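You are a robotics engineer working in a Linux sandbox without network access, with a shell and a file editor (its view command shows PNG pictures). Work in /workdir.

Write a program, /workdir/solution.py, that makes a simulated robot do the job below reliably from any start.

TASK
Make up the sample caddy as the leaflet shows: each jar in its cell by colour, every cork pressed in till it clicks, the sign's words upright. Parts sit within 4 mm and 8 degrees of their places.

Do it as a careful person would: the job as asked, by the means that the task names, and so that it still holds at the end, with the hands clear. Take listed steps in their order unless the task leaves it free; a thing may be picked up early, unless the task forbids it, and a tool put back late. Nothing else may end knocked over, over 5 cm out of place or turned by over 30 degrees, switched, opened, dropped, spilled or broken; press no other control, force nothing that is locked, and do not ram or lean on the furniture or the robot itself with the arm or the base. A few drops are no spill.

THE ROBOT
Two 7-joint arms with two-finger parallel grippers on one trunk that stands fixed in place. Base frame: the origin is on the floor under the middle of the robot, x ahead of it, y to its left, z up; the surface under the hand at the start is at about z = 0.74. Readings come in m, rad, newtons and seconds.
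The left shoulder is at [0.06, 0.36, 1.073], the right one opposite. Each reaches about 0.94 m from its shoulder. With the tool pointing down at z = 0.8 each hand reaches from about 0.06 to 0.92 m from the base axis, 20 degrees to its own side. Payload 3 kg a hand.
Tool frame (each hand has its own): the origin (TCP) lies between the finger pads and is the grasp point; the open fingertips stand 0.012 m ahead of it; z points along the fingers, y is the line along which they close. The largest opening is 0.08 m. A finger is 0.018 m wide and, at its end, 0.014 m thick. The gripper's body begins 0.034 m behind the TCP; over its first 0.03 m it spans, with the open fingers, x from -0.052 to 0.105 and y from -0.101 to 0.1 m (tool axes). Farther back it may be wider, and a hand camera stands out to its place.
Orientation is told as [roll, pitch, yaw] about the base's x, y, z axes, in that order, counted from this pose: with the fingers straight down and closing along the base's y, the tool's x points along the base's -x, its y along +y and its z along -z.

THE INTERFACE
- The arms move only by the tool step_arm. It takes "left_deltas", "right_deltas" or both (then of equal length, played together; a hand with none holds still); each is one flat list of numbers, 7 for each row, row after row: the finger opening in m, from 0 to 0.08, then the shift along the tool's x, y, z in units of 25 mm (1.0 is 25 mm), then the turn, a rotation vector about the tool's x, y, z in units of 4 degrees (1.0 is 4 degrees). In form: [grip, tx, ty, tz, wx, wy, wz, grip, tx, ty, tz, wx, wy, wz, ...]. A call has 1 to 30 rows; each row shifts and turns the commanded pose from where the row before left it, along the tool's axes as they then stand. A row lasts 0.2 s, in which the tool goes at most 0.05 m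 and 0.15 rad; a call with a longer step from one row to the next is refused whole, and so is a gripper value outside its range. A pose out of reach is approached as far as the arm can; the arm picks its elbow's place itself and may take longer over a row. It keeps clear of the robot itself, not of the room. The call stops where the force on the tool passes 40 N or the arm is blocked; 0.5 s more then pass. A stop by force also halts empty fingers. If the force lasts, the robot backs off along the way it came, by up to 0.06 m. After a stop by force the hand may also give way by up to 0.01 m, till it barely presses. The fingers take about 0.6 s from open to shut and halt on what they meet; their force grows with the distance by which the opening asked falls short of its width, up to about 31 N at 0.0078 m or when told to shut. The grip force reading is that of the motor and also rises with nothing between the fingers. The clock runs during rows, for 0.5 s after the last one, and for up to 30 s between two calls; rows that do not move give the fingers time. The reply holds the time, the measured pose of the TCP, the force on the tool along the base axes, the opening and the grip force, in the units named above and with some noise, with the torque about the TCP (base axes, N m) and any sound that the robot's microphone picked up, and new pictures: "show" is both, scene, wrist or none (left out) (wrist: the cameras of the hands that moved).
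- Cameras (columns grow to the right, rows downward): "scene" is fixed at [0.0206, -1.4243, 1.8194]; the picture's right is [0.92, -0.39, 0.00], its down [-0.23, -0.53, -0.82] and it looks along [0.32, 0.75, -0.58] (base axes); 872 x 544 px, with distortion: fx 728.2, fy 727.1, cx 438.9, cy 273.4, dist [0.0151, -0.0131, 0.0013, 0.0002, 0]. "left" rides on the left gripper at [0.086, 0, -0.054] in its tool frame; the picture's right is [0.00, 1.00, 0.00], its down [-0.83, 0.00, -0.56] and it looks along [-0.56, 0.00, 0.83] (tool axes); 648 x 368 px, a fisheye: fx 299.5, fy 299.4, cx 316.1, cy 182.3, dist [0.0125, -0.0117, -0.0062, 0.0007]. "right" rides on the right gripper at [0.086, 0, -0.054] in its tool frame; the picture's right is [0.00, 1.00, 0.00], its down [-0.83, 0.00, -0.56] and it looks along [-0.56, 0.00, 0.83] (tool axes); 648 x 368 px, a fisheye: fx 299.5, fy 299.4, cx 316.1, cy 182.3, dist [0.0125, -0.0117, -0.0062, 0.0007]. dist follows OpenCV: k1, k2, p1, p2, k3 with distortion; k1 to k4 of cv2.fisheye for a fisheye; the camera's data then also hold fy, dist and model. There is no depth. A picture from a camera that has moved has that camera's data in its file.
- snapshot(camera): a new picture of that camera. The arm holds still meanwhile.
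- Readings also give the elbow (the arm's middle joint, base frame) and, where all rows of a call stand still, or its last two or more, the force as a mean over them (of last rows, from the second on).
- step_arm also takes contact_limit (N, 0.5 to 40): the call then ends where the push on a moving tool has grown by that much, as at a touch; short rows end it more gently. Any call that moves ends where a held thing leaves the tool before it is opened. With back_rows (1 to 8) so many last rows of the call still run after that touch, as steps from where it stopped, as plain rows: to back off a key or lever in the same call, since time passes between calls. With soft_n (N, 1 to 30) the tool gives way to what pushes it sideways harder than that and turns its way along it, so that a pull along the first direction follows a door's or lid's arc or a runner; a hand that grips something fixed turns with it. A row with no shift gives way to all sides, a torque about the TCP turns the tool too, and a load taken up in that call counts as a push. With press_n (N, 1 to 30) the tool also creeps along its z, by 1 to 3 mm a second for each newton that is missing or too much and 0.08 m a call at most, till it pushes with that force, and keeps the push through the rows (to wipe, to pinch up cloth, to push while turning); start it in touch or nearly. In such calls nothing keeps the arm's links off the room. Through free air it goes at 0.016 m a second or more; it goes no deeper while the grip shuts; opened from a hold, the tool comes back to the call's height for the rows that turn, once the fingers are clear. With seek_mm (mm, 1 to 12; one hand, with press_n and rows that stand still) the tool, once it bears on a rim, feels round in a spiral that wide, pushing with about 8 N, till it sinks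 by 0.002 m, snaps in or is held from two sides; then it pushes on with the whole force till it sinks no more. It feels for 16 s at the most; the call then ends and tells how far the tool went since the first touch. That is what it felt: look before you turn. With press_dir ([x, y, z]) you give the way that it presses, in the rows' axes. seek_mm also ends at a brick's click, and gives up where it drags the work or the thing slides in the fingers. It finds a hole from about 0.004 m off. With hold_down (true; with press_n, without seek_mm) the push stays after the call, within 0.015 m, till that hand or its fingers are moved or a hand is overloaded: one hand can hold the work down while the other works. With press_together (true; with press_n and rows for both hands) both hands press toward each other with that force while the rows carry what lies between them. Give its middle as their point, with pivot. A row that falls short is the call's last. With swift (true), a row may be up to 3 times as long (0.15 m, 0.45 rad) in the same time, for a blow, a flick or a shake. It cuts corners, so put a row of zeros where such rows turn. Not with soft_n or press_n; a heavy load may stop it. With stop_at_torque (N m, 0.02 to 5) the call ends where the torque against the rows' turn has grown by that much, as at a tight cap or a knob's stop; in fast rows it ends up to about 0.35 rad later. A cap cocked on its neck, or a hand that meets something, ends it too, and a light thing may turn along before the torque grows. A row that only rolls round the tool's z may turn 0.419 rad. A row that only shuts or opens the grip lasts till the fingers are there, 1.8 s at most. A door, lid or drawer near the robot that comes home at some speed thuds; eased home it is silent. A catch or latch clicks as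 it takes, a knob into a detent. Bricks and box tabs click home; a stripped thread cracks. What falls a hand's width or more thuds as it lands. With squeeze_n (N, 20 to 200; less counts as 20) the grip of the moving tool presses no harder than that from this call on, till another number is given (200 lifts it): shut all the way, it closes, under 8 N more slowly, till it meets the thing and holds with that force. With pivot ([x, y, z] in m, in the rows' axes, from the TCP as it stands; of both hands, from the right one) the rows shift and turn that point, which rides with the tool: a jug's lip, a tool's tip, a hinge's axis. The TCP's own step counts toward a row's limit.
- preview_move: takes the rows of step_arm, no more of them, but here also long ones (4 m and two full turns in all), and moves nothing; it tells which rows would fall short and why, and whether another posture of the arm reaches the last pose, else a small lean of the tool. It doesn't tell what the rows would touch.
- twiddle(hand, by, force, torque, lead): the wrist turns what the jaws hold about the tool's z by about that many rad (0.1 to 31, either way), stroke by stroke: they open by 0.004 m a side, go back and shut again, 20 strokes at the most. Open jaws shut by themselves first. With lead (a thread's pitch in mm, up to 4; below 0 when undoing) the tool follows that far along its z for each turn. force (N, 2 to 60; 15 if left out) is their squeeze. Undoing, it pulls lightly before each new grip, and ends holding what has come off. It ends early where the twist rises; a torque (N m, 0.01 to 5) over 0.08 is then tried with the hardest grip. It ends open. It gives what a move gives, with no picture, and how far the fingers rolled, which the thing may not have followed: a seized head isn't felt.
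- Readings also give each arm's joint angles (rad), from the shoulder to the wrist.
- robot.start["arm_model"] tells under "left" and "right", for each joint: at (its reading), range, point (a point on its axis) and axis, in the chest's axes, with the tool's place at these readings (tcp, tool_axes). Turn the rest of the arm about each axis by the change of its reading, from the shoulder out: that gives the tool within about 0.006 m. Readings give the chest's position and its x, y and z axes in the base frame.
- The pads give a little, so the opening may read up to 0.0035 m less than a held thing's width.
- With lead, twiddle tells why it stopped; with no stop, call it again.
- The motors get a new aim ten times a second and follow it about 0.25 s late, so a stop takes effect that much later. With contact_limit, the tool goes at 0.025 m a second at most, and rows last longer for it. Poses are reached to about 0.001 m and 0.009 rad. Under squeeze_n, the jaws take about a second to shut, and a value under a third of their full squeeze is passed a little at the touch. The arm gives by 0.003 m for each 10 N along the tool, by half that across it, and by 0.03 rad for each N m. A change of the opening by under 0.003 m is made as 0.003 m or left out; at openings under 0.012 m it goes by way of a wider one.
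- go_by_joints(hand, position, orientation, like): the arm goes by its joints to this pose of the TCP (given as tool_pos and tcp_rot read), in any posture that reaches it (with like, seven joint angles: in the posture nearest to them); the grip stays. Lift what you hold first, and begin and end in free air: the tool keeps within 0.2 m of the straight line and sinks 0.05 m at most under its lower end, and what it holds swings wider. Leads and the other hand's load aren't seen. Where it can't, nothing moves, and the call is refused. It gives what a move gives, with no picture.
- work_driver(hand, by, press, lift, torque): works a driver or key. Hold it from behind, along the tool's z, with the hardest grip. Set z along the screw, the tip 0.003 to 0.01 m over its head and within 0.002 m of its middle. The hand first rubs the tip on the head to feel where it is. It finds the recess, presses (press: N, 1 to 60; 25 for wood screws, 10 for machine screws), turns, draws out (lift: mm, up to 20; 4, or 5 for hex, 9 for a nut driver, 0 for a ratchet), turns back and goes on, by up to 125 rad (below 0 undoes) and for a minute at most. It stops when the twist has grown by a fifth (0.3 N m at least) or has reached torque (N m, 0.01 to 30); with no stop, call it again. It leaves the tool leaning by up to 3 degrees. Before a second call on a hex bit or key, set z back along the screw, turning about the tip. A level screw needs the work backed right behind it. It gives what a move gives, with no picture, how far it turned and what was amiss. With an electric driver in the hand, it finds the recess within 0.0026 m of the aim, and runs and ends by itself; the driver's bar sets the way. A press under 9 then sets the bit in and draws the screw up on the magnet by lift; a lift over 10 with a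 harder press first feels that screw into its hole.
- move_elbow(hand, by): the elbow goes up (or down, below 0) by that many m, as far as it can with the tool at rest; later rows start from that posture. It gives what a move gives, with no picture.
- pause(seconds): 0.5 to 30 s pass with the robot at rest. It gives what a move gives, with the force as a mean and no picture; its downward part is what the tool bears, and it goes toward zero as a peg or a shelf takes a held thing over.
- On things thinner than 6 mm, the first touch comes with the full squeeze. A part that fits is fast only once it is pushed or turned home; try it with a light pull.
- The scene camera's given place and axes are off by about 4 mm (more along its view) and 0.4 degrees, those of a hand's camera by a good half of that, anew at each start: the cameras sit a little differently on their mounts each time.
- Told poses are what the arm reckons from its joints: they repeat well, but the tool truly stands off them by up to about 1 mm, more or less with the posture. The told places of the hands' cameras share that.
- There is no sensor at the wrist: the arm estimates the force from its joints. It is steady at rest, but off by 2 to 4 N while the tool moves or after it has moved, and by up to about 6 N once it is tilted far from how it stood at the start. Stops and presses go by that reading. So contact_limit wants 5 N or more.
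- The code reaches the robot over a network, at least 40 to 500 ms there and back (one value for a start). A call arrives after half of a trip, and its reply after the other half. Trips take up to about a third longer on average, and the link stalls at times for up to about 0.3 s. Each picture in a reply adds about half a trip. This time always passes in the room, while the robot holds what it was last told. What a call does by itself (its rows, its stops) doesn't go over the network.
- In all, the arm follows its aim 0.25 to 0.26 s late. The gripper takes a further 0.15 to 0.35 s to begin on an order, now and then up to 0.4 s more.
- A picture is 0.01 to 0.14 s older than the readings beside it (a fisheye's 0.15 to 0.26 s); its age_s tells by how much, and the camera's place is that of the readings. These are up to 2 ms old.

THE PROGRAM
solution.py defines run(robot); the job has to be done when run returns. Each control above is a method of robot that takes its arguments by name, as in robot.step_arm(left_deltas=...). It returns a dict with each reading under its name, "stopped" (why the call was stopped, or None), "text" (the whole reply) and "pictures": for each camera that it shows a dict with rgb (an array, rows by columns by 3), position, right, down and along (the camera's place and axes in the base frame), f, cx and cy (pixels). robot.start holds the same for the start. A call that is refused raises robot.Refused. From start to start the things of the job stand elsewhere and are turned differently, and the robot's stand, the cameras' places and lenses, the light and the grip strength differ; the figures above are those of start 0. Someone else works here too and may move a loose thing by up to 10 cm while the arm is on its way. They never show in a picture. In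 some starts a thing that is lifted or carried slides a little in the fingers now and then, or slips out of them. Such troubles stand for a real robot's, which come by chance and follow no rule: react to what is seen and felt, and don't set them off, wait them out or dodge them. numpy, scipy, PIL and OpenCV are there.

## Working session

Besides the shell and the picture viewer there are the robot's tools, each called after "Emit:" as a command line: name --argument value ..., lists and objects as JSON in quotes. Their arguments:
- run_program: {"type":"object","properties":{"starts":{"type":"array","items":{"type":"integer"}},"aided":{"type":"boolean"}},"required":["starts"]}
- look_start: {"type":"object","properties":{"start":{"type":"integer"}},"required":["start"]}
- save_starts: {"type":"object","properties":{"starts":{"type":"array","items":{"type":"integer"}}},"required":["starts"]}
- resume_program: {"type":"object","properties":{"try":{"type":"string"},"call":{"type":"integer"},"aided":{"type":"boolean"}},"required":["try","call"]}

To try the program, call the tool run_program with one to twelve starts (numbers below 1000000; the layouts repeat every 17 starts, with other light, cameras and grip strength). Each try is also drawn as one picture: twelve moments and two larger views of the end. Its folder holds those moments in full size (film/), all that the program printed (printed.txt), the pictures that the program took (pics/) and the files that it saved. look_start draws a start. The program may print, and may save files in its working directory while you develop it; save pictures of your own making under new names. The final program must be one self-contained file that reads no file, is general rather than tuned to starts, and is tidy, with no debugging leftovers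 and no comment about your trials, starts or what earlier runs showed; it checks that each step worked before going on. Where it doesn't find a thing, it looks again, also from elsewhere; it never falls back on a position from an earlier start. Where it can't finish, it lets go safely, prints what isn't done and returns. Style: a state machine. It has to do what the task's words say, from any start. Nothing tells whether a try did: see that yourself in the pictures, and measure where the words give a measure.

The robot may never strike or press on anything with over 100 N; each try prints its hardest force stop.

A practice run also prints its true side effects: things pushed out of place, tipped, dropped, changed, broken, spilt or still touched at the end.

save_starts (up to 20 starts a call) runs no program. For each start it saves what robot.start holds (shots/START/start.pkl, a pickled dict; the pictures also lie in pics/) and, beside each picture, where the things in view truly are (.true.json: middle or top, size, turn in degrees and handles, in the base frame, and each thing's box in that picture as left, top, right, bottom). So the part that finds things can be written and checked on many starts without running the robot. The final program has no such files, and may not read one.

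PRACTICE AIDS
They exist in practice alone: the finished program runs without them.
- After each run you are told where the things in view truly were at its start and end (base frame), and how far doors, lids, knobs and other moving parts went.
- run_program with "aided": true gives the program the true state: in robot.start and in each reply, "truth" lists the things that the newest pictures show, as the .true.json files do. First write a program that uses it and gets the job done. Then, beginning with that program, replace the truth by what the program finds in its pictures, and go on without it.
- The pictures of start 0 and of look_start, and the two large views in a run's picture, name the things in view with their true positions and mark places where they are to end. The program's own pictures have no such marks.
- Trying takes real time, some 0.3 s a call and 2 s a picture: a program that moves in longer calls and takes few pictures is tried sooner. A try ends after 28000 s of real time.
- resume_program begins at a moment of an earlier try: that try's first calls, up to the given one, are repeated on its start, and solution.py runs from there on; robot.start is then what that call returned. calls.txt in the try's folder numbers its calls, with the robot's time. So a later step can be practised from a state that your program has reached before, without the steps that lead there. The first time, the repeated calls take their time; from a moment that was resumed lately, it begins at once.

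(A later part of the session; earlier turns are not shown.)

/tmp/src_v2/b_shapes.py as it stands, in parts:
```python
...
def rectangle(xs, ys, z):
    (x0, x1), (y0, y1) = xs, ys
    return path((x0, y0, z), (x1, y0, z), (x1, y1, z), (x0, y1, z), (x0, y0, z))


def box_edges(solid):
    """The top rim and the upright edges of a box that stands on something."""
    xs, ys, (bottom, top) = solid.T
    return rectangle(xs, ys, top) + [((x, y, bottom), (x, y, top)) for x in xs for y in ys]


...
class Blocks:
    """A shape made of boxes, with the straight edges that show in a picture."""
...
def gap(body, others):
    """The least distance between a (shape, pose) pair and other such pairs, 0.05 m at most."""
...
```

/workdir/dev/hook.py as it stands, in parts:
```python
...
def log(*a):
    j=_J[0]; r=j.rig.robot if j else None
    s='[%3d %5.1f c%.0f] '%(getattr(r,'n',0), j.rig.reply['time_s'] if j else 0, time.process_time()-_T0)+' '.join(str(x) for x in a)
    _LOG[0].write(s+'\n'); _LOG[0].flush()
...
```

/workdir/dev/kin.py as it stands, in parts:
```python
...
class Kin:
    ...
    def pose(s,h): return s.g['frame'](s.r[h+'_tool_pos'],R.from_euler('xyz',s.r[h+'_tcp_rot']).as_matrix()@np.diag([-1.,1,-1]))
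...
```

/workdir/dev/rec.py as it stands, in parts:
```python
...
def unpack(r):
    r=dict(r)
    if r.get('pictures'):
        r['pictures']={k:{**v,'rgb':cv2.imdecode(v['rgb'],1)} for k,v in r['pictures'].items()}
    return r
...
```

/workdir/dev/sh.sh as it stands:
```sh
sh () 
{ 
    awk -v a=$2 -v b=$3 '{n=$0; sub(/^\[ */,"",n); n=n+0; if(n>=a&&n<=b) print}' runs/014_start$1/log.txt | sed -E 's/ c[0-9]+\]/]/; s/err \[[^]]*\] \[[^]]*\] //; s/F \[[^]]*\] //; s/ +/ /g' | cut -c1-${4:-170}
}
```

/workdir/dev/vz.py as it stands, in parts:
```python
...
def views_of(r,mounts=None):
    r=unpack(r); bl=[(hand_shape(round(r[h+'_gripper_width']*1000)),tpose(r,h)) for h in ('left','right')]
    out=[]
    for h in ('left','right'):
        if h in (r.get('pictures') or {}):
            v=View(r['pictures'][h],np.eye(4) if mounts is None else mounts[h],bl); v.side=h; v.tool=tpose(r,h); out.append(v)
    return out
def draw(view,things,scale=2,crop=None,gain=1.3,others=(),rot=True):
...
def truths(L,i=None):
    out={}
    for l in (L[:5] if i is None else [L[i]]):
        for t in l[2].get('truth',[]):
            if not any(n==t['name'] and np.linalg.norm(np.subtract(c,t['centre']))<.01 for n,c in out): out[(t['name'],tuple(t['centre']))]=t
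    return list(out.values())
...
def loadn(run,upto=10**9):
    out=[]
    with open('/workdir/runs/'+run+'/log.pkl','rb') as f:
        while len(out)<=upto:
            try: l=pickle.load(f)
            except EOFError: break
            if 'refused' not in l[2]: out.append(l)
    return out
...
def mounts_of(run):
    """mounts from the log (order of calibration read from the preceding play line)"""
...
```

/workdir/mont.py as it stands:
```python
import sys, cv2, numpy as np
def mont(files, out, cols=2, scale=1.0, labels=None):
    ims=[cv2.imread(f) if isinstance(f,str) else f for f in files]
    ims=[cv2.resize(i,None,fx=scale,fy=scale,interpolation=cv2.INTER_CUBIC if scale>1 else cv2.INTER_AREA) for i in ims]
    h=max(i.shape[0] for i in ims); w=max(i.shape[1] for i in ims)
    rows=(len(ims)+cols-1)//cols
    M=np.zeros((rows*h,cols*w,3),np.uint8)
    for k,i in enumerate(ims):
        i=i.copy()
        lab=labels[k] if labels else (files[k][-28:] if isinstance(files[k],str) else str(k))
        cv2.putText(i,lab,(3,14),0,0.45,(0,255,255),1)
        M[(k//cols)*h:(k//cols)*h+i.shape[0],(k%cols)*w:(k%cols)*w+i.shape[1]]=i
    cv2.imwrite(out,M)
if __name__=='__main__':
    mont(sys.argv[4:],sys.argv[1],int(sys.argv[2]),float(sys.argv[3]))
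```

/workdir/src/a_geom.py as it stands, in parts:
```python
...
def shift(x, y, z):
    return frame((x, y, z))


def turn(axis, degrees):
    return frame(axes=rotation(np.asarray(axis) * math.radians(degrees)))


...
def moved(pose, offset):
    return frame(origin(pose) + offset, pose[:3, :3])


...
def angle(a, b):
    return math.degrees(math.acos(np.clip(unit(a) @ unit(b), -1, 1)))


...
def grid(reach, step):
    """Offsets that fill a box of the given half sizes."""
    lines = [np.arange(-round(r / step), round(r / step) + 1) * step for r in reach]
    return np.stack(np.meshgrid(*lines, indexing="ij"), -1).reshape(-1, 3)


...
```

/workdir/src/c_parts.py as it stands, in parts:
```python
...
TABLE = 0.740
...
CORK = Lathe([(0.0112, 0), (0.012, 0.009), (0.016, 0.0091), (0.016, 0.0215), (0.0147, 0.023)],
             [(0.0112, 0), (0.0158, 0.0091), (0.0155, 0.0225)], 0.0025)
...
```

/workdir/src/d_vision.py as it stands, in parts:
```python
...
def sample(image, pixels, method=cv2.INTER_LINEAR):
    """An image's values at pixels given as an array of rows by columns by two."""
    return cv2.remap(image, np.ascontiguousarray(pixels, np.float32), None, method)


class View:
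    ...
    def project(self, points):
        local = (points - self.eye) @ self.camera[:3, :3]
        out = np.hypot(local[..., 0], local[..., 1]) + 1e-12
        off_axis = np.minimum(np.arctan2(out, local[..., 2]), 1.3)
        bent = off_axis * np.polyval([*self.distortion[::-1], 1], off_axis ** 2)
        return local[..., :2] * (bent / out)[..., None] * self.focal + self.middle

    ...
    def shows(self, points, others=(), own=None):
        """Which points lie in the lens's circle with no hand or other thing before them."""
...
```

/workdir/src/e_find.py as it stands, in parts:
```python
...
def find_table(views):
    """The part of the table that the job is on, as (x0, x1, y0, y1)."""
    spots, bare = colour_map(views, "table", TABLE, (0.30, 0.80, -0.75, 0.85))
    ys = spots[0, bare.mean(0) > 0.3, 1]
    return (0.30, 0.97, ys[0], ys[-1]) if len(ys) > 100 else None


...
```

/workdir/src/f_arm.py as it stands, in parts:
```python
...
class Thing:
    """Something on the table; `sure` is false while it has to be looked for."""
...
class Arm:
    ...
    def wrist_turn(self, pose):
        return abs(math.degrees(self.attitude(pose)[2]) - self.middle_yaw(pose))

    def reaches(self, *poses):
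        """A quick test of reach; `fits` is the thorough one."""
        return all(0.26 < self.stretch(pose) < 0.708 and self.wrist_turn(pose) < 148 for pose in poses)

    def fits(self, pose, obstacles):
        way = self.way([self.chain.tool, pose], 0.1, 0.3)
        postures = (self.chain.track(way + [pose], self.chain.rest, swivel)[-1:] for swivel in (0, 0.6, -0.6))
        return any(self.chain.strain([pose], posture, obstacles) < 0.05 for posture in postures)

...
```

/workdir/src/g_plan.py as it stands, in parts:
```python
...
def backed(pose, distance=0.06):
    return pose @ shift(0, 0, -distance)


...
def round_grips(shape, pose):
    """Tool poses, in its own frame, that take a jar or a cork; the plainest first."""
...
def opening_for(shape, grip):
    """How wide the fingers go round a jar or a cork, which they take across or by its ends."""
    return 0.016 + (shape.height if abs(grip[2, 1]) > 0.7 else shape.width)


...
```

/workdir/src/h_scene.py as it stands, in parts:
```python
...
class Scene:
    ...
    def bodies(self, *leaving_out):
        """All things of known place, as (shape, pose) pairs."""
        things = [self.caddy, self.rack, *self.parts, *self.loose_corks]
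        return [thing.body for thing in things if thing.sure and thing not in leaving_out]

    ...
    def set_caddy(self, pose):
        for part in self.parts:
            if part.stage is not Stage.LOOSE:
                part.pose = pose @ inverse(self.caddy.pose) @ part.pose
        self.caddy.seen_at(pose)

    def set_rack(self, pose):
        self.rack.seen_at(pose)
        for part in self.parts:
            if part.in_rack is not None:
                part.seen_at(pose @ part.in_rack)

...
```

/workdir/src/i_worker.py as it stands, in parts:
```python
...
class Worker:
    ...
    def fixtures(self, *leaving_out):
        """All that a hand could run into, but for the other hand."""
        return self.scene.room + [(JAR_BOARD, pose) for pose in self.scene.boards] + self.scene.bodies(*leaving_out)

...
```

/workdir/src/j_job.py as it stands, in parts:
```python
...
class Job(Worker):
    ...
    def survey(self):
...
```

```bash
cd /workdir && awk '{n=$0; sub(/^\[ */,"",n); n=n+0; if(n>=43&&n<=55) print}' runs/014_start40/log.txt | cut -c1-230; grep -h -B6 -A3 "40 N\|passed" runs/014_start44/log.txt | cut -c1-220 | head -30
```

```text
[ 43 119.2 c7]   play r 3  {'contact_limit': 15} [792.1 -221.4 804.5] err [0.5 -0.2 -0.5] [-0.17 0.00 -0.26] w 2.2 F [0.3, -1.3, -1.2] j3 0.3  | vs truth [0.1 0.6 0.4] tilt 0 yaw -90.0
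[ 43 119.2 c7] == insert long divider
[ 44 123.2 c7]   play r 15 L  [403.3 34.2 850.0] err [0.6 0.5 -0.1] [0.17 0.00 -0.08] w 2.2 F [0.0, -2.6, 2.8] j3 0.5  | vs truth [0.3 0.3 -0.1] tilt 0 yaw -90.0
[ 44 123.2 c8]     settle 0.90 [411.7 19.0 740.0] tilt 0.0 yaw -90.0 moved [1.5 1.3 0.0]
[ 44 123.2 c8]   see_caddy  | vs truth [0.7 1.0 0.0] tilt 0 yaw -90.0
[ 44 123.2 c8]   see_load 1 long divider score 0.84 slid [-1.0 0.0 -0.0] [-0.1 -0.0 0.0]  | vs truth [0.3 1.2 -0.1] tilt 0 yaw -90.0 | was  [0.3 0.3 -0.1] tilt 0 yaw -90.0
[ 45 124.3 c8]   play r 1   [404.0 34.3 832.1] err [0.5 0.9 -0.1] [0.17 -0.11 -0.08] w 2.2 F [1.0, -0.8, 1.4] j3 0.5  | vs truth [0.0 1.3 0.0] tilt 0 yaw -90.0
[ 46 125.2 c8]   play r 1   [404.3 34.1 827.1] err [0.6 1.0 -0.0] [0.17 0.00 -0.08] w 2.2 F [-0.1, -0.2, 1.5] j3 0.5  | vs truth [0.3 1.1 0.0] tilt 0 yaw -90.0
[ 47 126.1 c8]   play r 1   [404.9 33.7 823.5] err [1.4 0.7 0.4] [0.17 0.00 -0.13] w 2.2 F [0.4, -1.0, 3.3] j3 0.5  | vs truth [-0.1 1.7 0.4] tilt 0 yaw -90.0
[ 47 126.1 c8]   > sink
[ 48 127.3 c8]   play r 4  {'contact_limit': 6} [404.6 33.8 819.8] err [1.1 0.8 0.1] [0.29 0.00 -0.13] w 2.2 F [0.5, -2.6, 1.4] j3 0.5  | vs truth [-0.4 1.9 -0.3] tilt 0 yaw -90.0
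[ 48 127.3 c8]     TEXT ['stopped in row 2 (right hand): TOUCH']
[ 49 133.4 c8]   play r 2  {'press_n': 10, 'seek_mm': 3} [403.8 32.3 804.6] err [0.0 0.0 0.0] [0.00 0.00 0.00] w 2.2 F [-0.7, -1.7, 2.0] j3 0.5  | vs truth [-0.1 0.7 -0.1] tilt 12 yaw -90.0
[ 49 133.4 c8]     TEXT ['the right tool went since the first touch: [-0.0009, -0.0018, -0.0146]', 'stopped in row 2 (right hand): it sank and bears again, or is held from two sides;']
[ 49 133.4 c8] TROUBLE the long divider does not go in
[ 49 133.4 c8] == recover long divider
[ 50 136.1 c8]   play r 6  {'contact_limit': 25} [403.9 31.6 853.7] err [0.1 -0.7 -0.9] [0.11 -0.00 0.00] w 2.2 F [0.0, -2.2, 0.2] j3 0.6  | vs truth [0.0 1.1 -0.0] tilt 12 yaw -90.0
[ 50 136.1 c8] == insert long divider
[ 51 137.7 c8]   play r 4 L  [405.0 33.4 850.1] err [0.8 -0.6 0.0] [0.18 -0.31 -0.18] w 2.2 F [-0.9, 0.5, -0.6] j3 0.6  | vs truth [0.1 1.4 0.0] tilt 3 yaw -90.0
[ 51 137.7 c8]     settle 0.89 [410.9 19.3 740.0] tilt 0.0 yaw -90.0 moved [-0.8 0.3 0.0]
[ 51 137.7 c8]   see_caddy  | vs truth [-0.1 1.3 0.0] tilt 0 yaw -90.0
[ 51 137.7 c8]   see_load 1 long divider score 0.84 slid [-0.0 0.2 -1.3] [-0.0 -3.2 0.0]  | vs truth [-0.1 1.5 1.4] tilt 3 yaw -90.0 | was  [0.1 1.4 0.0] tilt 3 yaw -90.0
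[ 51 137.7 c8]   > watch
[ 51 137.7 c8] TROUBLE the left hand finds no place to look from
[ 51 137.7 c8] == recover long divider
[ 52 140.6 c8]   play r 6  {'contact_limit': 25} [404.4 33.7 899.6] err [0.2 -0.3 -0.5] [-0.11 -0.14 -0.18] w 2.2 F [1.9, -1.1, 0.7] j3 0.6  | vs truth [0.5 0.7 -0.5] tilt 3 yaw -90.0
[ 52 140.6 c8] == insert long divider
[ 53 142.3 c8]   play r 4 L  [403.7 33.7 849.5] err [0.4 -0.6 -0.6] [-0.11 -0.02 -0.17] w 2.2 F [0.0, -0.8, 2.6] j3 0.6  | vs truth [-0.3 0.7 -0.6] tilt 3 yaw -90.0
[ 53 142.3 c8]     settle 0.90 [411.1 19.1 740.0] tilt 0.0 yaw -90.0 moved [0.2 -0.2 0.0]
[ 53 142.3 c8]   see_caddy  | vs truth [0.1 1.1 0.0] tilt 0 yaw -90.0
[ 53 142.3 c8]   see_load 1 long divider score 0.84 slid [0.1 0.1 -1.4] [-0.0 -3.2 0.1]  | vs truth [-0.3 0.6 0.9] tilt 3 yaw -90.0 | was  [-0.3 0.7 -0.6] tilt 3 yaw -90.0
[ 53 142.3 c8]   > watch
[ 53 142.3 c8] TROUBLE the left hand finds no place to look from
[ 53 142.3 c8] == recover long divider
[ 54 145.2 c8]   play r 6  {'contact_limit': 25} [403.6 33.8 899.2] err [0.3 -0.5 -0.9] [-0.11 -0.02 -0.17] w 2.2 F [2.0, -1.5, -0.4] j3 0.6  | vs truth [0.6 0.8 0.1] tilt 3 yaw -90.0
[ 54 145.2 c8] == insert long divider
[ 55 146.9 c8]   play r 4 L  [404.2 34.0 849.5] err [0.6 -0.1 -0.6] [-0.11 -0.02 -0.14] w 2.2 F [2.2, -2.9, 1.1] j3 0.6  | vs truth [0.2 1.0 0.4] tilt 3 yaw -90.0
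[ 55 146.9 c8]     settle 0.90 [411.0 19.2 740.0] tilt 0.0 yaw -90.0 moved [-0.1 0.1 0.0]
[ 55 146.9 c8]   see_caddy  | vs truth [-0.0 1.2 0.0] tilt 0 yaw -90.0
[ 55 146.9 c8]   see_load 1 long divider score 0.84 slid [-0.1 0.0 -1.8] [0.0 -3.3 0.0]  | vs truth [0.2 1.1 2.3] tilt 3 yaw -90.0 | was  [0.2 1.0 0.4] tilt 3 yaw -90.0
[ 55 146.9 c8]   > watch
[ 55 146.9 c8] TROUBLE the left hand finds no place to look from
[ 55 146.9 c8] == recover long divider
[251 578.3 c28]     settle 0.78 [403.7 16.4 740.0] tilt 0.0 yaw -90.4 moved [0.1 0.2 0.0]
[251 578.3 c28]   see_caddy  | vs truth [-0.3 -0.6 0.0] tilt 0 yaw -91.0
[252 579.8 c28]   play r 1   [420.6 31.8 874.2] err [0.1 0.2 -0.8] [-0.32 -0.08 0.33] w 0.0 F [-0.6, -0.1, -0.7] j3 -0.1 
[253 582.2 c28]   play r 4  {'contact_limit': 6} [420.8 32.3 841.1] err [0.2 0.6 -0.2] [-0.32 -0.08 0.33] w 0.0 F [0.8, -0.8, 0.2] j3 -0.1 
[253 582.2 c28]     TEXT ['stopped in row 4 (right hand): TOUCH']
[254 584.3 c28]   play r 8  {'press_n': 30} [422.8 33.3 840.0] err [0.0 0.0 0.0] [0.00 0.00 0.00] w 0.3 F [0.9, 0.4, 0.7] j3 -0.1 
[254 584.3 c28]     TEXT ['heard: snap', 'stopped in row 7 (right hand): the force on the tool passed its limit at 40 N (the readings are from after the']
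[255 585.4 c28]   play r 2   [422.3 33.3 889.9] err [-0.5 0.0 -0.1] [-0.00 -0.16 0.00] w 0.0 F [-0.1, -0.6, -0.7] j3 -0.1 
[255 585.4 c28]   < tamp 0.0
[255 585.4 c28] == check cork of the yellow jar
```

```bash
cd /workdir && cat > /tmp/a.py <<'E'
exec(open('/workdir/dev/vz.py').read())
for s in (34,35,38,40,41,42,44,45,46,47,48,49):
    L=loadn('014_start%d'%s,5); V=[v for l in L[1:5] for v in views_of(l[2])]
    tr=truths(L); sy=[t['centre'][1] for t in tr if 'sign' in t['name']]
    print(s,np.round(find_table(V),3),sy[:1])
E
python3 /tmp/a.py; grep -l "leant" runs/01[134]*/log.txt; ls runs/014_start41/film; python3 -c "
import cv2,numpy as np,glob
f=sorted(glob.glob('/workdir/runs/014_start41/film/*'))
a=cv2.imread('/workdir/runs/014_start41/pics/000_scene.png'); print(a.shape)
cv2.imwrite('/workdir/v/a.png',a)"
```

```text
34 [ 0.3    0.97  -0.695  0.585] [-0.272]
35 [ 0.3    0.97  -0.505  0.745] [-0.122]
38 [ 0.3    0.97  -0.56   0.685] [-0.172]
40 [ 0.3    0.97  -0.605  0.64 ] [-0.222]
41 [ 0.3    0.97  -0.685  0.69 ] [-0.272]
42 [ 0.3   0.97 -0.56  0.69] [-0.172]
44 [ 0.3    0.97  -0.61   0.645] [-0.222]
45 [ 0.3    0.97  -0.635  0.645] [-0.222]
46 [ 0.3    0.97  -0.585  0.69 ] [-0.172]
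47 [ 0.3   0.97 -0.53  0.74] [-0.122]
48 [ 0.3    0.97  -0.72   0.735] [-0.122]
49 [ 0.3    0.97  -0.56   0.685] [-0.172]
runs/011_start0/log.txt
runs/011_start11/log.txt
runs/011_start4/log.txt
runs/014_start41/log.txt
00_0s.png
01_39s.png
02_97s.png
03_144s.png
04_207s.png
05_318s.png
06_440s.png
07_683s.png
08_799s.png
09_942s.png
10_1160s.png
11_1352s.png
(544, 872, 3)
```

View /workdir/v/a.png

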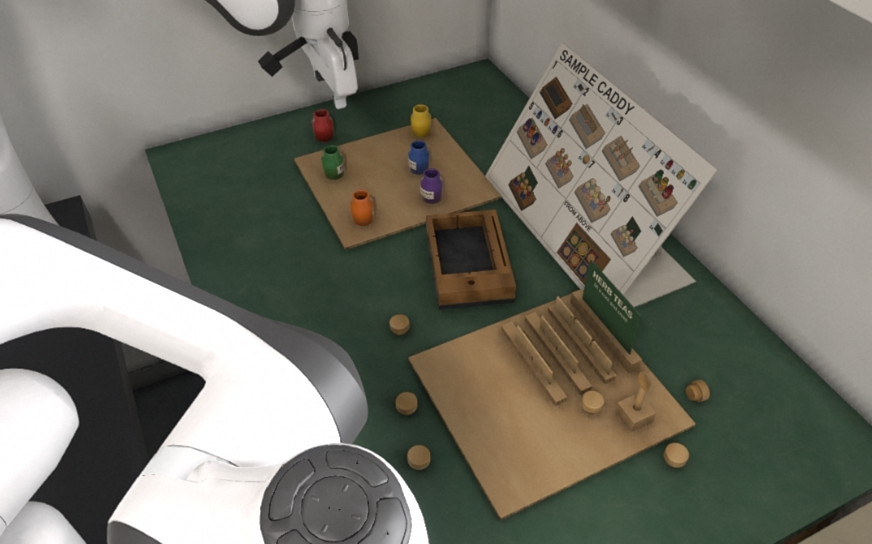

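```bash
cd /workdir && cat > /tmp/a.py <<'E'
exec(open('/workdir/dev/vz.py').read())
D={}
def col(v,pts):
    pts=pts[v.shows(pts)]
    return sample(v.smooth,v.project(pts)[None])[0] if len(pts) else np.zeros((0,3))
for d in sorted(glob.glob('/workdir/runs/01[134]_start*')):
    L=loadn(d.split('/')[-1],5); V=[v for l in L[1:5] for v in views_of(l[2])]; tr=truths(L)
    sg=[t['centre'] for t in tr if 'sign' in t['name']]
    if not sg: continue
    sx,sy=sg[0][:2]
    for side in('left','right'):
        vs=[v for v in V if v.side==side]; o=1 if side=='left' else -1
        T=np.vstack([col(v,np.array([.38,.2*o,.74])+grid((.08,.2,0),.02)) for v in vs])
        B=np.vstack([col(v,np.array([sx-.23,sy-.05,.748])+grid((.04,.12,0),.01)) for v in vs]) if side=='right' else np.vstack([col(v,np.array([sx-.13,sy+.52,.748])+grid((.1,.1,0),.01)) for v in vs])
        W=np.vstack([col(v,np.array([.55,sy+.92,.74])+grid((.2,.02,0),.02)) for v in vs])
        C=np.vstack([col(v,np.array(t['centre'])+grid((.004,)*3,.004)) for v in vs for t in tr if 'cork' in t['name']]+[np.zeros((0,3))])
        m=lambda A: np.median(A,0) if len(A) else np.full(3,np.nan)
        D[d[-11:],side]=np.array([m(T),m(B),m(W),m(C)])
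A=np.array(list(D.values())); lg=np.log(A); ch=np.stack([lg[...,0]-lg[...,1],lg[...,2]-lg[...,1]],-1)
print('table,board,wall,cork log(R/G),log(B/G): mean\n',np.nanmean(ch,0),'\nstd\n',np.nanstd(ch,0))
rel=ch-ch[:,:1]; print('rel table std\n',np.nanstd(rel,0)); rel=ch-ch[:,1:2]; print('rel board std\n',np.nanstd(rel,0))
print('brightness table',np.percentile(A[:,0,1],[0,10,50,90,100]),'board/table',np.percentile(A[:,1,1]/A[:,0,1],[0,10,50,90,100]))
for k,c,a in zip(D,ch,A):
    if k[0][-2:] in('41','48','42','46'): print(k,a[0],c.round(2).tolist())
print(np.nanmedian(A,0))
E
python3 /tmp/a.py
```

```text
table,board,wall,cork log(R/G),log(B/G): mean
 [[-0.3017 -0.2063]
 [ 0.1866 -0.3292]
 [-0.0068 -0.0323]
 [ 0.2051 -0.4185]] 
std
 [[0.0481 0.0453]
 [0.0441 0.0487]
 [0.0447 0.043 ]
 [0.0486 0.0661]]
rel table std
 [[0.     0.    ]
 [0.0186 0.018 ]
 [0.0125 0.0097]
 [0.0249 0.0475]]
rel board std
 [[0.0186 0.018 ]
 [0.     0.    ]
 [0.0103 0.0187]
 [0.0274 0.0424]]
brightness table [ 57.2531  67.958   79.8232 114.3401 129.6649] board/table [1.0615 1.1398 1.2995 1.5273 1.7132]
('014_start41', 'left') [48.4296 73.3712 62.6232] [[-0.42, -0.16], [0.11, -0.23], [-0.1, 0.03], [0.08, -0.34]]
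('014_start41', 'right') [72.1181 96.8074 74.9483] [[-0.29, -0.26], [0.18, -0.38], [nan, nan], [0.21, -0.46]]
('014_start42', 'left') [51.2172 71.9353 58.6859] [[-0.34, -0.2], [0.16, -0.3], [-0.04, -0.02], [0.19, -0.4]]
('014_start42', 'right') [ 82.4544 113.279   93.9342] [[-0.32, -0.19], [0.16, -0.33], [nan, nan], [0.18, -0.41]]
('014_start46', 'left') [58.7133 76.446  63.4946] [[-0.26, -0.19], [0.23, -0.28], [0.02, -0.01], [0.21, -0.37]]
('014_start46', 'right') [ 75.3108 103.824   87.9114] [[-0.32, -0.17], [0.16, -0.3], [nan, nan], [0.19, -0.4]]
('014_start48', 'left') [56.7475 77.8339 63.1391] [[-0.32, -0.21], [0.19, -0.35], [-0.01, -0.05], [0.21, -0.48]]
('014_start48', 'right') [ 69.5305 108.0204  95.0145] [[-0.44, -0.13], [0.06, -0.26], [nan, nan], [0.08, -0.34]]
[[ 60.1065  79.8232  66.0995]
 [128.8388 108.1922  78.0375]
 [141.485  141.317  138.2198]
 [137.7347 117.2089  76.9524]]
```

```bash
cd /workdir && . dev/sh.sh; sh 44 320 334 | grep -v "round 0.[0-4]\|settle"; sh 44 362 371 | grep -v "round 0.[0-4]\|settle"; echo; sh 34 303 319 | grep -v "round 0.[0-4]\|settle"
```

```text
[320 746.8] play r 8 {'press_n': 30} [372.0 -15.8 839.7] w 0.0 j3 0.4 
[320 746.8] TEXT ['heard: snap']
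[321 747.9] play r 2 [371.5 -16.4 878.2] w 0.0 j3 0.5 
[321 747.9] < tamp -0.00029999999999996696
[321 747.9] == check cork of the blue jar
[322 750.0] play r 3 L [377.8 -10.4 914.1] w 80.1 j3 0.5 
[322 750.0] see_caddy | vs truth [-0.3 -0.5 0.0] tilt 0 yaw -91.0
[322 750.0] == pick_cork cork of the orange jar
[322 750.0] == make_way cork of the orange jar
[323 755.3] play r 16 L [881.2 -194.9 874.8] w 80.1 j3 0.2 
[324 758.4] play r 10 L [862.8 -241.0 874.5] w 80.1 j3 0.4 
[324 758.4] round 0.86 [925.6 -236.0 741.0] tilt 3.5 yaw -0.1
[324 758.4] see_round cork True [925.4 -236.5 740.0] tilt 0.0 yaw 0.0 | vs truth [-0.6 -0.5 0.5] tilt 0 yaw -51.0
[324 758.4] TROUBLE a cork is out of reach
[324 758.4] == recover cork of the orange jar
[325 761.4] play r 6 {'contact_limit': 25} [863.4 -241.3 924.4] w 80.1 j3 0.4 
[325 761.4] == pick_cork cork of the orange jar
[325 761.4] == make_way cork of the orange jar
[326 767.7] play r 23 L [742.4 -457.9 877.2] w 80.1 j3 -0.1 
[327 772.2] play r 17 L [773.9 -443.8 876.6] w 80.1 j3 0.2 
[327 772.2] round 0.70 [774.8 -427.2 749.8] tilt 64.7 yaw -100.3
[327 772.2] see_round cork False [774.8 -427.2 749.8] tilt 64.7 yaw -100.3 | vs truth [-0.4 -1.6 -0.3] tilt 63 yaw -140.0
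[327 772.2] == pick_cork cork of the orange jar
[327 772.2] == take cork of the orange jar
[328 775.9] play r 11 L [774.3 -463.2 816.7] w 80.1 j3 0.5 
[328 775.9] round 0.74 [772.1 -429.6 750.3] tilt 59.7 yaw -80.2
[328 775.9] see_round cork of the orange jar False [772.1 -429.6 750.3] tilt 59.7 yaw -80.2 | vs truth [-2.0 -3.5 1.1] tilt 63 yaw -140.0
[329 778.7] play r 8 L [755.5 -407.1 852.7] w 80.1 j3 0.2 
[329 778.7] round 0.76 [775.2 -427.8 750.3] tilt 62.3 yaw -100.1
[329 778.7] see_round cork of the orange jar False [775.2 -427.8 750.3] tilt 62.3 yaw -100.1 | vs truth [-0.5 -1.9 0.7] tilt 63 yaw -140.0
[330 781.6] play r 8 L [772.7 -461.0 818.6] w 80.1 j3 0.5 
[330 781.6] round 0.78 [775.1 -427.8 750.4] tilt 62.2 yaw -100.3
[330 781.6] see_round cork of the orange jar False [775.1 -427.8 750.4] tilt 62.2 yaw -100.3 | vs truth [-0.5 -2.0 0.8] tilt 63 yaw -140.0
[331 783.3] play r 1 [773.1 -452.0 790.2] w 47.9 j3 0.5 
[332 785.2] play r 4 {'contact_limit': 9} [773.7 -443.0 761.8] w 47.9 j3 0.5 
[333 787.1] play r 1 [773.7 -443.0 761.9] w 30.4 j3 0.5 
[333 787.1] == insert cork of the orange jar
[333 787.1] == stand_up cork of the orange jar
[333 787.1] > set_down
[334 791.6] play r 18 [432.2 -349.5 772.4] w 30.4 j3 0.2 | vs truth [0.1 -0.5 1.0] tilt 4 yaw 154.0
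[362 844.7] play r 8 {'press_n': 30} [372.9 34.7 839.7] w 0.0 j3 0.4 
[362 844.7] TEXT ['heard: snap']
[363 845.9] play r 2 [372.2 33.3 877.1] w 0.0 j3 0.5 
[363 845.9] < tamp -0.00029999999999996696
[363 845.9] == check cork of the orange jar
[364 848.0] play r 3 L [379.1 39.2 913.8] w 80.1 j3 0.5 
[364 848.0] see_caddy | vs truth [-0.2 -0.4 0.0] tilt 0 yaw -91.0
[364 848.0] == find cork of the purple jar
[365 850.7] play r 8 L [480.3 -20.0 960.2] w 80.1 j3 0.4 
[366 853.4] play r 8 L [700.2 -19.9 960.3] w 80.1 j3 0.2 
[367 856.7] play r 11 L [740.4 -360.1 960.0] w 80.1 j3 0.1 
[368 859.6] play r 9 L [479.8 -359.6 959.6] w 80.1 j3 0.1 
[368 859.6] round 0.71 [929.6 -234.7 757.2] tilt 58.9 yaw -159.7
[368 859.6] round 0.60 [826.0 -227.1 756.0] tilt 59.9 yaw -0.1
[368 859.6] round 0.55 [824.1 -286.0 758.7] tilt 59.5 yaw -0.2
[368 859.6] round 0.50 [861.7 208.8 747.3] tilt 19.9 yaw -90.0
[368 859.6] round 0.57 [778.4 -282.8 748.8] tilt 61.8 yaw -0.1
[368 859.6] cork 0.71 [929.6 -234.7 757.2] tilt 58.9 yaw -159.7
[368 859.6] cork 0.43 [709.5 -186.5 756.7] tilt 93.4 yaw -0.1
[368 859.6] cork 0.33 [830.6 -388.2 762.7] tilt 91.0 yaw -70.5
[368 859.6] cork 0.27 [531.7 160.4 747.9] tilt 2.5 yaw 0.0
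[368 859.6] == pick_cork cork of the purple jar
[368 859.6] == make_way cork of the purple jar
[369 872.4] play r 13 L [880.2 -195.8 883.0] w 80.1 j3 0.2 
[370 875.5] play r 10 L [862.5 -242.3 883.1] w 80.1 j3 0.4 
[370 875.5] round 0.87 [926.2 -236.5 740.7] tilt 3.1 yaw -0.0
[370 875.5] see_round cork True [925.7 -237.0 740.0] tilt 0.0 yaw 0.0 | vs truth [-0.3 -1.0 0.5] tilt 0 yaw -51.0
[370 875.5] TROUBLE a cork is out of reach
[370 875.5] == recover cork of the purple jar
[371 878.5] play r 6 {'contact_limit': 25} [862.0 -241.8 932.8] w 80.1 j3 0.4 
[371 878.5] == find cork of the purple jar

[303 634.9] play r 2 [467.0 -388.0 830.3] w 42.3 j3 0.0 
[303 634.9] < set_down 
[303 634.9] == pick_cork cork of the purple jar
[303 634.9] == make_way cork of the purple jar
[304 638.5] play r 13 L [867.3 -234.7 882.6] w 42.3 j3 -0.1 
[305 641.0] play r 8 L [870.0 -312.0 882.5] w 42.3 j3 0.1 
[305 641.0] round 0.67 [882.2 -284.7 756.8] tilt 92.5 yaw 179.8
[305 641.0] see_round cork False [882.2 -284.7 756.8] tilt 92.5 yaw 179.8 | vs truth [-0.3 0.1 0.2] tilt 94 yaw 64.0
[305 641.0] > slide_rack
[306 644.7] play r 9 L [694.8 -271.4 886.0] w 32.5 j3 -0.1 
[307 648.6] play r 15 L [698.5 -272.5 822.4] w 32.5 j3 0.2 
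[308 649.5] play r 1 [700.7 -271.3 793.0] w 32.5 j3 0.1 
[309 651.3] play r 4 {'contact_limit': 9} [700.4 -271.6 762.0] w 32.5 j3 0.1 
[310 652.3] play r 1 [700.3 -271.6 762.1] w 19.9 j3 0.1 
[311 657.7] play r 13 {'contact_limit': 20} [699.7 -390.4 762.4] w 19.9 j3 0.1 
[312 660.7] play r 7 {'contact_limit': 20} [638.9 -392.8 762.2] w 19.9 j3 0.1 
[313 661.9] play r 1 [638.8 -392.7 762.1] w 31.8 j3 0.1 
[314 663.0] play r 2 L [638.6 -392.6 822.2] w 31.8 j3 0.1 
[314 663.0] < slide_rack 
[314 663.0] == find cork of the purple jar
[315 669.4] play r 23 L [835.7 -287.9 947.9] w 80.1 j3 -0.3 
[316 674.6] play r 21 L [837.3 -290.2 948.8] w 80.1 j3 0.1 
[316 674.6] round 0.68 [898.8 -281.1 742.3] tilt 22.3 yaw -135.0
[316 674.6] cork 0.68 [898.8 -281.1 742.3] tilt 22.3 yaw -135.0
[316 674.6] == pick_cork cork of the purple jar
[316 674.6] == make_way cork of the purple jar
[317 682.8] play r 12 L [870.7 -231.8 872.2] w 80.1 j3 -0.1 
[318 685.3] play r 8 L [872.1 -307.3 872.9] w 80.1 j3 0.1 
[318 685.3] round 0.71 [882.7 -284.4 756.0] tilt 93.8 yaw 179.2
[318 685.3] see_round cork False [882.7 -284.4 756.0] tilt 93.8 yaw 179.2 | vs truth [0.2 0.3 -0.7] tilt 94 yaw 64.0
[318 685.3] TROUBLE a cork is out of reach
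[318 685.3] == recover cork of the purple jar
[319 688.5] play r 6 {'contact_limit': 25} [872.2 -307.1 922.2] w 80.1 j3 0.1 
[319 688.5] == find cork of the purple jar
```

```bash
cd /workdir && cat dev/kin.py | head -70; cat > /tmp/a.py <<'E'
exec(open('/workdir/dev/vz.py').read())
class R0:
    Refused=Exception
    def __init__(s,st): s.start=st
def setup(run):
    L=loadn(run,5); j=Job(R0(unpack(L[0][2]))); V=[v for l in L[1:5] for v in views_of(l[2])]
    j.look_over=lambda m:V; j.survey(); sc=j.scene
    for p in [*sc.dividers,sc.sign]: p.in_rack=None; p.sure=False
    sc.set_caddy(shift(.41,.02,TABLE)@turn(Z,-90))
    return j
def why(j,arm,thing):
    obs=j.fixtures(thing); names=['room','sheet']+['board']*len(j.scene.boards)+[t.name for t in [j.scene.caddy,j.scene.rack,*j.scene.parts] if t.sure]
    res=collections.Counter()
    for g in round_grips(thing.shape,thing.pose):
        G=thing.pose@g; lean=round(angle(G[:3,2],-Z))
        if not arm.reaches(G,backed(G),moved(G,.04*Z)): res[lean,'reach' if arm.wrist_turn(G)<148 else 'wrist']+=1; continue
        h=arm.bodies(G,opening_for(thing.shape,g))[0]
        gs=[min(gap(arm.bodies(backed(G,b),opening_for(thing.shape,g))[0],[o]) for b in (0,.02,.05)) for o in obs]
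        if min(gs)<.002: res[lean,names[int(np.argmin(gs))]]+=1; continue
        res[lean,'OK' if arm.fits(G,obs) else 'fits']+=1
    print(sorted(k+(v,) for k,v in res.items() if k[1] not in('reach','wrist')))
if __name__=='__main__':
    j=setup('014_start44'); print(j.scene.room[1][1][:3,3],j.scene.room[1][0].boxes); t=Thing('cork',CORK,shift(.926,-.236,.74)); why(j,j.right,t)
    j.scene.set_rack(moved(j.scene.rack.pose,-.06*X)); why(j,j.right,t)
    j=setup('014_start34'); print(j.scene.room[1][1][:3,3],j.scene.room[1][0].boxes); t=Thing('cork',CORK,shift(.8825,-.2845,.7565)@turn(Y,93)); why(j,j.right,t)
    j.scene.set_rack(moved(j.scene.rack.pose,-.06*X-.12*Y)); why(j,j.right,t)
E
cp /tmp/a.py dev/why.py; python3 /tmp/a.py
```

```text
"""dev: recorded survey, then a perfect kinematic robot with blind perception; catches planning errors"""
import sys,os; sys.path.insert(0,'/workdir/dev'); os.environ['OPENBLAS_NUM_THREADS']='1'
import numpy as np, copy
from scipy.spatial.transform import Rotation as R
from rec import load,unpack
class Kin:
    class Refused(Exception): pass
    def __init__(s,run,upto,g):
        s.L=load(run)[:upto+1]; s.start=unpack(s.L[0][2]); s.n=0; s.upto=upto; s.g=g; s.shut={'left':0,'right':0}; s.r=None; s.rows=0; s.was={}
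    def pose(s,h): return s.g['frame'](s.r[h+'_tool_pos'],R.from_euler('xyz',s.r[h+'_tcp_rot']).as_matrix()@np.diag([-1.,1,-1]))
    def pic(s,h):
        p=dict(s.start['pictures'][h]); c=s.pose(h)@s.cit[h]
        p.update(position=c[:3,3],right=c[:3,0],down=c[:3,1],along=c[:3,2]); return p
    def snapshot(s,camera): return {'pictures':{camera:s.pic(camera)}}
    def go_by_joints(s,hand,position,orientation,like):
        r=s.r=dict(s.r); s.n+=1; r['text']=''; r['stopped']=None; r[hand+'_joint angles']=like; r['time_s']+=1.5; return r
    def step_arm(s,**k):
        s.n+=1
        if s.n<=s.upto:
            s.r=unpack(s.L[s.n][2]); s.cit={a.side:a.camera_in_tool for a in s.g['_J'][0].rig.arms}; return s.r
        r=s.r=dict(s.r); r['truth']=[]; r['text']=''; r['stopped']=None; r['pictures']={}
        for a in s.g['_J'][0].rig.arms:
            h=a.side
            if h+'_deltas' not in k: continue
            P=a.aim; q=a.joints; rows=np.reshape(k[h+'_deltas'],(-1,7)); assert len(rows)<=30
            for w in rows:
                assert np.linalg.norm(w[1:4])<=2.0001 and np.linalg.norm(w[4:])*np.radians(4)<=.15, w
                P=P@s.g['frame'](w[1:4]*.025,R.from_rotvec(np.radians(w[4:]*4)).as_matrix())
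                q=a.chain.solve(P,q); st=a.chain.strain([P],[q],s.g['_J'][0].scene.room or [s.g['_J'][0].rig.other(a).hand])
                if st>.6: s.g['log']('  !! UNREACH',h,P[:3,3].round(3),round(st,2),q.round(2))
            r[h+'_joint angles']=list(q)
            r[h+'_tool_pos']=list(P[:3,3]); r[h+'_tcp_rot']=list(R.from_matrix(P[:3,:3]@np.diag([-1.,1,-1])).as_euler('xyz'))
            r[h+'_gripper_width']=w[0] if w[0]>0 else s.shut[h]
            if w[0]>0 and s.was.get(h)==0: s.shut[h]=0
            s.was[h]=w[0]
            if 'show' in k: r['pictures'][h]=s.pic(h)
        r['time_s']+=len(rows)*.2+1
        if 'press_n' in k: r['text']='heard: snap'
        return r
def kin(run,upto=4,logfile='/tmp/kin.txt',extra=None):
    g={'__name__':'sol'}; src='/workdir/solution.py'; exec(compile(open(src).read(),src,'exec'),g)
    rb=Kin(run,upto,g); J=g['Job']
    exec(open('/workdir/dev/kin_stubs.py').read(),g|{'rb':rb,'g':g})
    if extra: extra(g)
    g['run'](rb,logfile); return g
if __name__=='__main__':
    for run in sys.argv[1:]:
        f='/tmp/kin_%s.txt'%run; g=kin('/workdir/runs/'+run,logfile=f)
        L=open(f).read().splitlines(); print(run,L[-1],'unreach',sum('UNREACH' in l for l in L),'standups',sum('== stand_up' in l for l in L),'swivels',sum(' swivel ' in l for l in L),'makeway',sum('== make_way' in l for l in L),'done',sum('== check' in l for l in L),'troubles',sum('TROUBLE' in l for l in L))
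[0.8548 0.     0.74  ] [[[ 0.    -0.195  0.   ]
  [ 0.25   0.235  0.42 ]]]
[(40, 'sheet', 2), (50, 'sheet', 3)]
[(40, 'sheet', 2), (50, 'sheet', 3)]
[0.8533 0.     0.74  ] [[[ 0.    -0.255  0.   ]
  [ 0.25   0.175  0.42 ]]]
[(27, 'sheet', 6), (31, 'sheet', 12), (39, 'room', 6), (39, 'sheet', 6), (42, 'room', 3), (42, 'sheet', 3), (44, 'rack', 1), (44, 'room', 5), (44, 'sheet', 6), (50, 'rack', 2), (50, 'room', 7), (50, 'sheet', 3)]
[(27, 'sheet', 6), (31, 'sheet', 12), (39, 'room', 6), (39, 'sheet', 6), (42, 'room', 3), (42, 'sheet', 3), (44, 'room', 5), (44, 'sheet', 7), (50, 'room', 9), (50, 'sheet', 3)]
```

```bash
cd /workdir && cat > /tmp/a.py <<'E'
exec(open('/workdir/dev/why.py').read().split("if __name__")[0])
ims=[]
for run,calls in (('014_start44',(324,366)),('014_start34',(305,316))):
    j=setup(run); L=loadn(run,max(calls)); M=mounts_of(run); sh,P=j.scene.room[1]
    S=Blocks(sh.boxes,box_edges(sh.boxes[0])+rectangle(*sh.boxes[0].T[:2],0),0.006)
    for c in calls:
        v=views_of(L[c][2],M)[0]; ims.append(draw(v,[(S,P)],scale=1,gain=1.1))
cv2.imwrite('/workdir/v/a.png',np.vstack([np.hstack(ims[:2]),np.hstack(ims[2:])]))
E
python3 /tmp/a.py
```

```text
(no output)
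```

View /workdir/v/a.png

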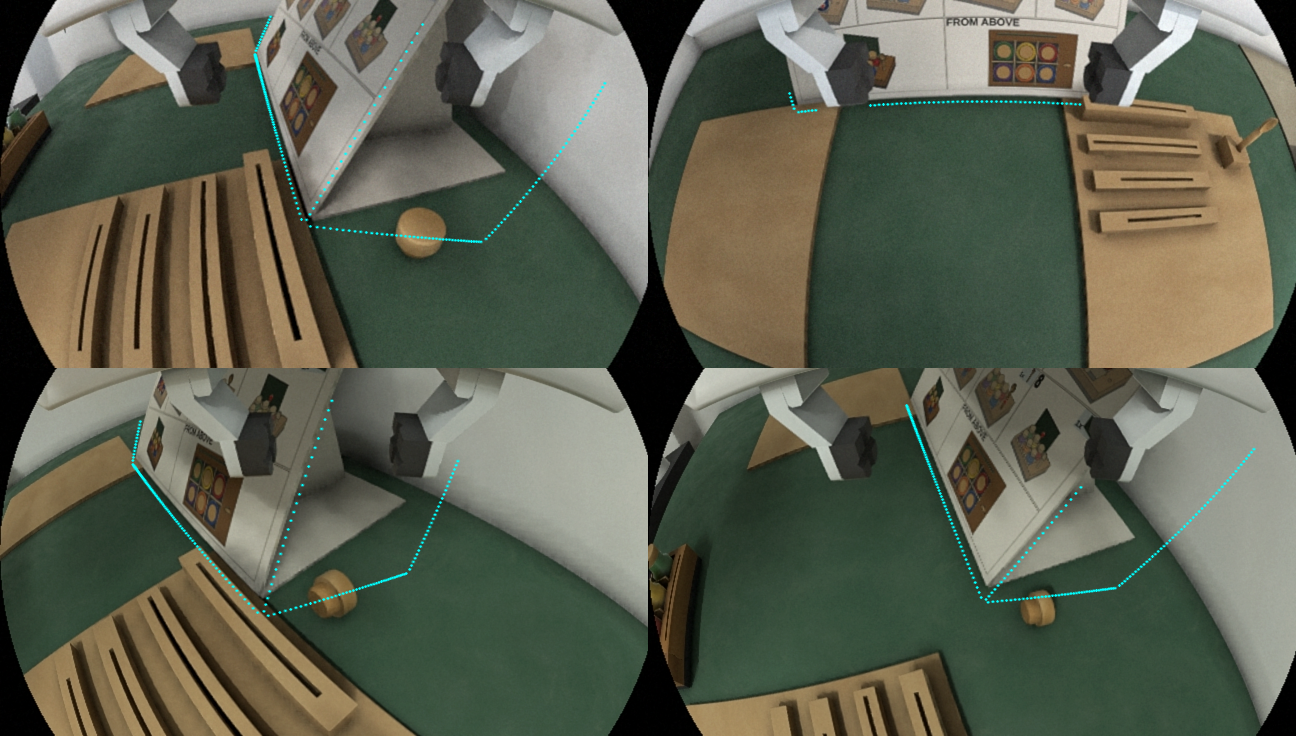

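```bash
cd /workdir && . dev/sh.sh; sh 45 241 260 | grep -v "round 0.[0-3]\|settle"; sh 45 327 333 | grep -v "round 0.[0-3]\|settle"; python3 - <<'E'
exec(open('/workdir/dev/vz.py').read())
L=loadn('014_start45',335)
for a,b,nm in((242,256,'jar'),(328,333,'jar'),(89,94,'divider')):
    for i in range(a,b):
        r=L[i][2]; print(i,r['time_s'],[(np.round(t['centre'],3).tolist(),t['tilt']) for t in r.get('truth',[]) if nm in t['name'] and (t['tilt']>5)])
E
```

```text
[241 591.9] play l 4 {'contact_limit': 9} [611.0 277.8 806.5] w 59.0 j3 0.1 
[242 593.2] play l 1 [611.1 278.2 807.0] w 31.7 j3 0.1 
[242 593.2] == insert orange jar
[243 594.8] TROUBLE the orange jar has slipped out of the fingers
[243 594.8] == recover orange jar
[244 597.7] play l 6 {'contact_limit': 25} [589.2 256.6 953.8] w 0.0 j3 0.2 
[244 597.7] == find orange jar
[245 599.8] play l 3 L [566.5 284.3 946.4] w 80.1 j3 0.2 
[246 603.7] play l 14 L [557.3 239.1 946.8] w 80.1 j3 0.2 
[246 603.7] TROUBLE the orange jar is not found
[246 603.7] == recover orange jar
[246 603.7] == find orange jar
[247 606.4] play l 8 L [479.7 19.6 960.0] w 80.1 j3 0.4 
[248 609.1] play l 8 L [699.6 19.9 959.8] w 80.1 j3 0.3 
[249 612.4] play l 11 L [739.1 360.6 959.6] w 80.1 j3 0.2 
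[250 615.3] play l 9 L [478.9 359.5 959.8] w 80.1 j3 0.2 
[250 615.3] TROUBLE the orange jar is not found
[250 615.3] == recover orange jar
[250 615.3] == find orange jar
[251 618.6] play l 11 L [440.0 19.3 989.5] w 80.1 j3 0.5 
[252 621.4] play l 8 L [660.0 20.2 989.7] w 80.1 j3 0.4 
[253 624.7] play l 11 L [699.1 360.1 990.3] w 80.1 j3 0.3 
[254 627.6] play l 9 L [438.3 360.3 989.9] w 80.1 j3 0.3 
[254 627.6] round 0.76 [328.4 390.9 761.9] tilt 89.0 yaw -117.7
[254 627.6] == take orange jar
[255 631.7] play l 13 L [332.2 401.1 802.2] w 80.1 j3 0.1 
[255 631.7] round 0.78 [329.0 390.8 760.9] tilt 88.0 yaw -118.9
[255 631.7] TROUBLE the orange jar is not where it was
[255 631.7] == recover orange jar
[256 634.6] play l 6 {'contact_limit': 25} [332.3 401.2 852.3] w 80.1 j3 0.0 
[256 634.6] == find orange jar
[256 634.6] TROUBLE the left hand finds no place to look from
[256 634.6] == recover orange jar
[257 637.4] play l 6 {'contact_limit': 25} [332.2 401.2 902.8] w 80.1 j3 0.0 
[257 637.4] == find orange jar
[257 637.4] > pass_sign
[258 642.4] play l 21 [398.7 389.7 1020.0] w 80.1 j3 0.1 
[259 645.8] play r 13 [458.3 -29.3 1006.0] w 2.6 j3 -0.1 | vs truth [-0.9 2.9 -1.9] tilt 0 yaw -90.0
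[260 649.7] play l 11 L [387.3 35.6 1066.4] w 29.9 j3 0.3 
[327 818.2] play l 4 {'contact_limit': 9} [792.5 179.4 806.3] w 59.0 j3 0.1 
[328 819.8] play l 1 [793.0 179.6 807.7] w 30.2 j3 0.1 
[328 819.8] == insert purple jar
[329 821.7] TROUBLE the purple jar has slipped out of the fingers
[329 821.7] == recover purple jar
[330 824.5] play l 6 {'contact_limit': 25} [770.2 174.3 953.9] w 0.0 j3 0.2 
[330 824.5] == find purple jar
[331 826.9] play l 4 L [748.6 204.5 946.3] w 79.8 j3 0.2 
[332 830.7] play l 14 L [737.3 158.6 946.4] w 79.8 j3 -0.0 
[332 830.7] round 0.55 [901.0 13.0 761.2] tilt 88.9 yaw -140.6
[332 830.7] == take purple jar
[332 830.7] TROUBLE the purple jar is out of reach
[332 830.7] == recover purple jar
[332 830.7] == find purple jar
[333 835.9] play l 19 L [804.2 53.8 933.5] w 79.8 j3 0.4 
242 593.2 []
243 594.8 [([0.526, 0.264, 0.762], 90)]
244 597.7 [([0.317, 0.363, 0.762], 90)]
245 599.8 [([0.316, 0.363, 0.762], 90)]
246 603.7 [([0.316, 0.363, 0.762], 90)]
247 606.4 [([0.316, 0.363, 0.762], 90)]
248 609.1 [([0.316, 0.363, 0.762], 90)]
249 612.4 [([0.316, 0.363, 0.762], 90)]
250 615.3 [([0.316, 0.363, 0.762], 90)]
251 618.6 [([0.316, 0.363, 0.762], 90)]
252 621.4 [([0.316, 0.363, 0.762], 90)]
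253 624.7 [([0.316, 0.363, 0.762], 90)]
254 627.6 [([0.316, 0.363, 0.762], 90)]
255 631.7 [([0.316, 0.363, 0.762], 90)]
328 819.8 [([0.316, 0.363, 0.762], 90)]
329 821.7 [([0.776, 0.118, 0.762], 90), ([0.316, 0.363, 0.762], 90)]
330 824.5 [([0.878, -0.008, 0.762], 90), ([0.316, 0.363, 0.762], 90)]
331 826.9 [([0.878, -0.008, 0.762], 90), ([0.316, 0.363, 0.762], 90)]
332 830.7 [([0.878, -0.008, 0.762], 90), ([0.316, 0.363, 0.762], 90)]
89 217.9 []
90 219.5 [([0.715, -0.205, 0.758], 62)]
91 222.4 [([0.715, -0.205, 0.758], 62)]
92 227.2 [([0.715, -0.205, 0.758], 62)]
93 231.0 [([0.715, -0.205, 0.758], 62)]
```

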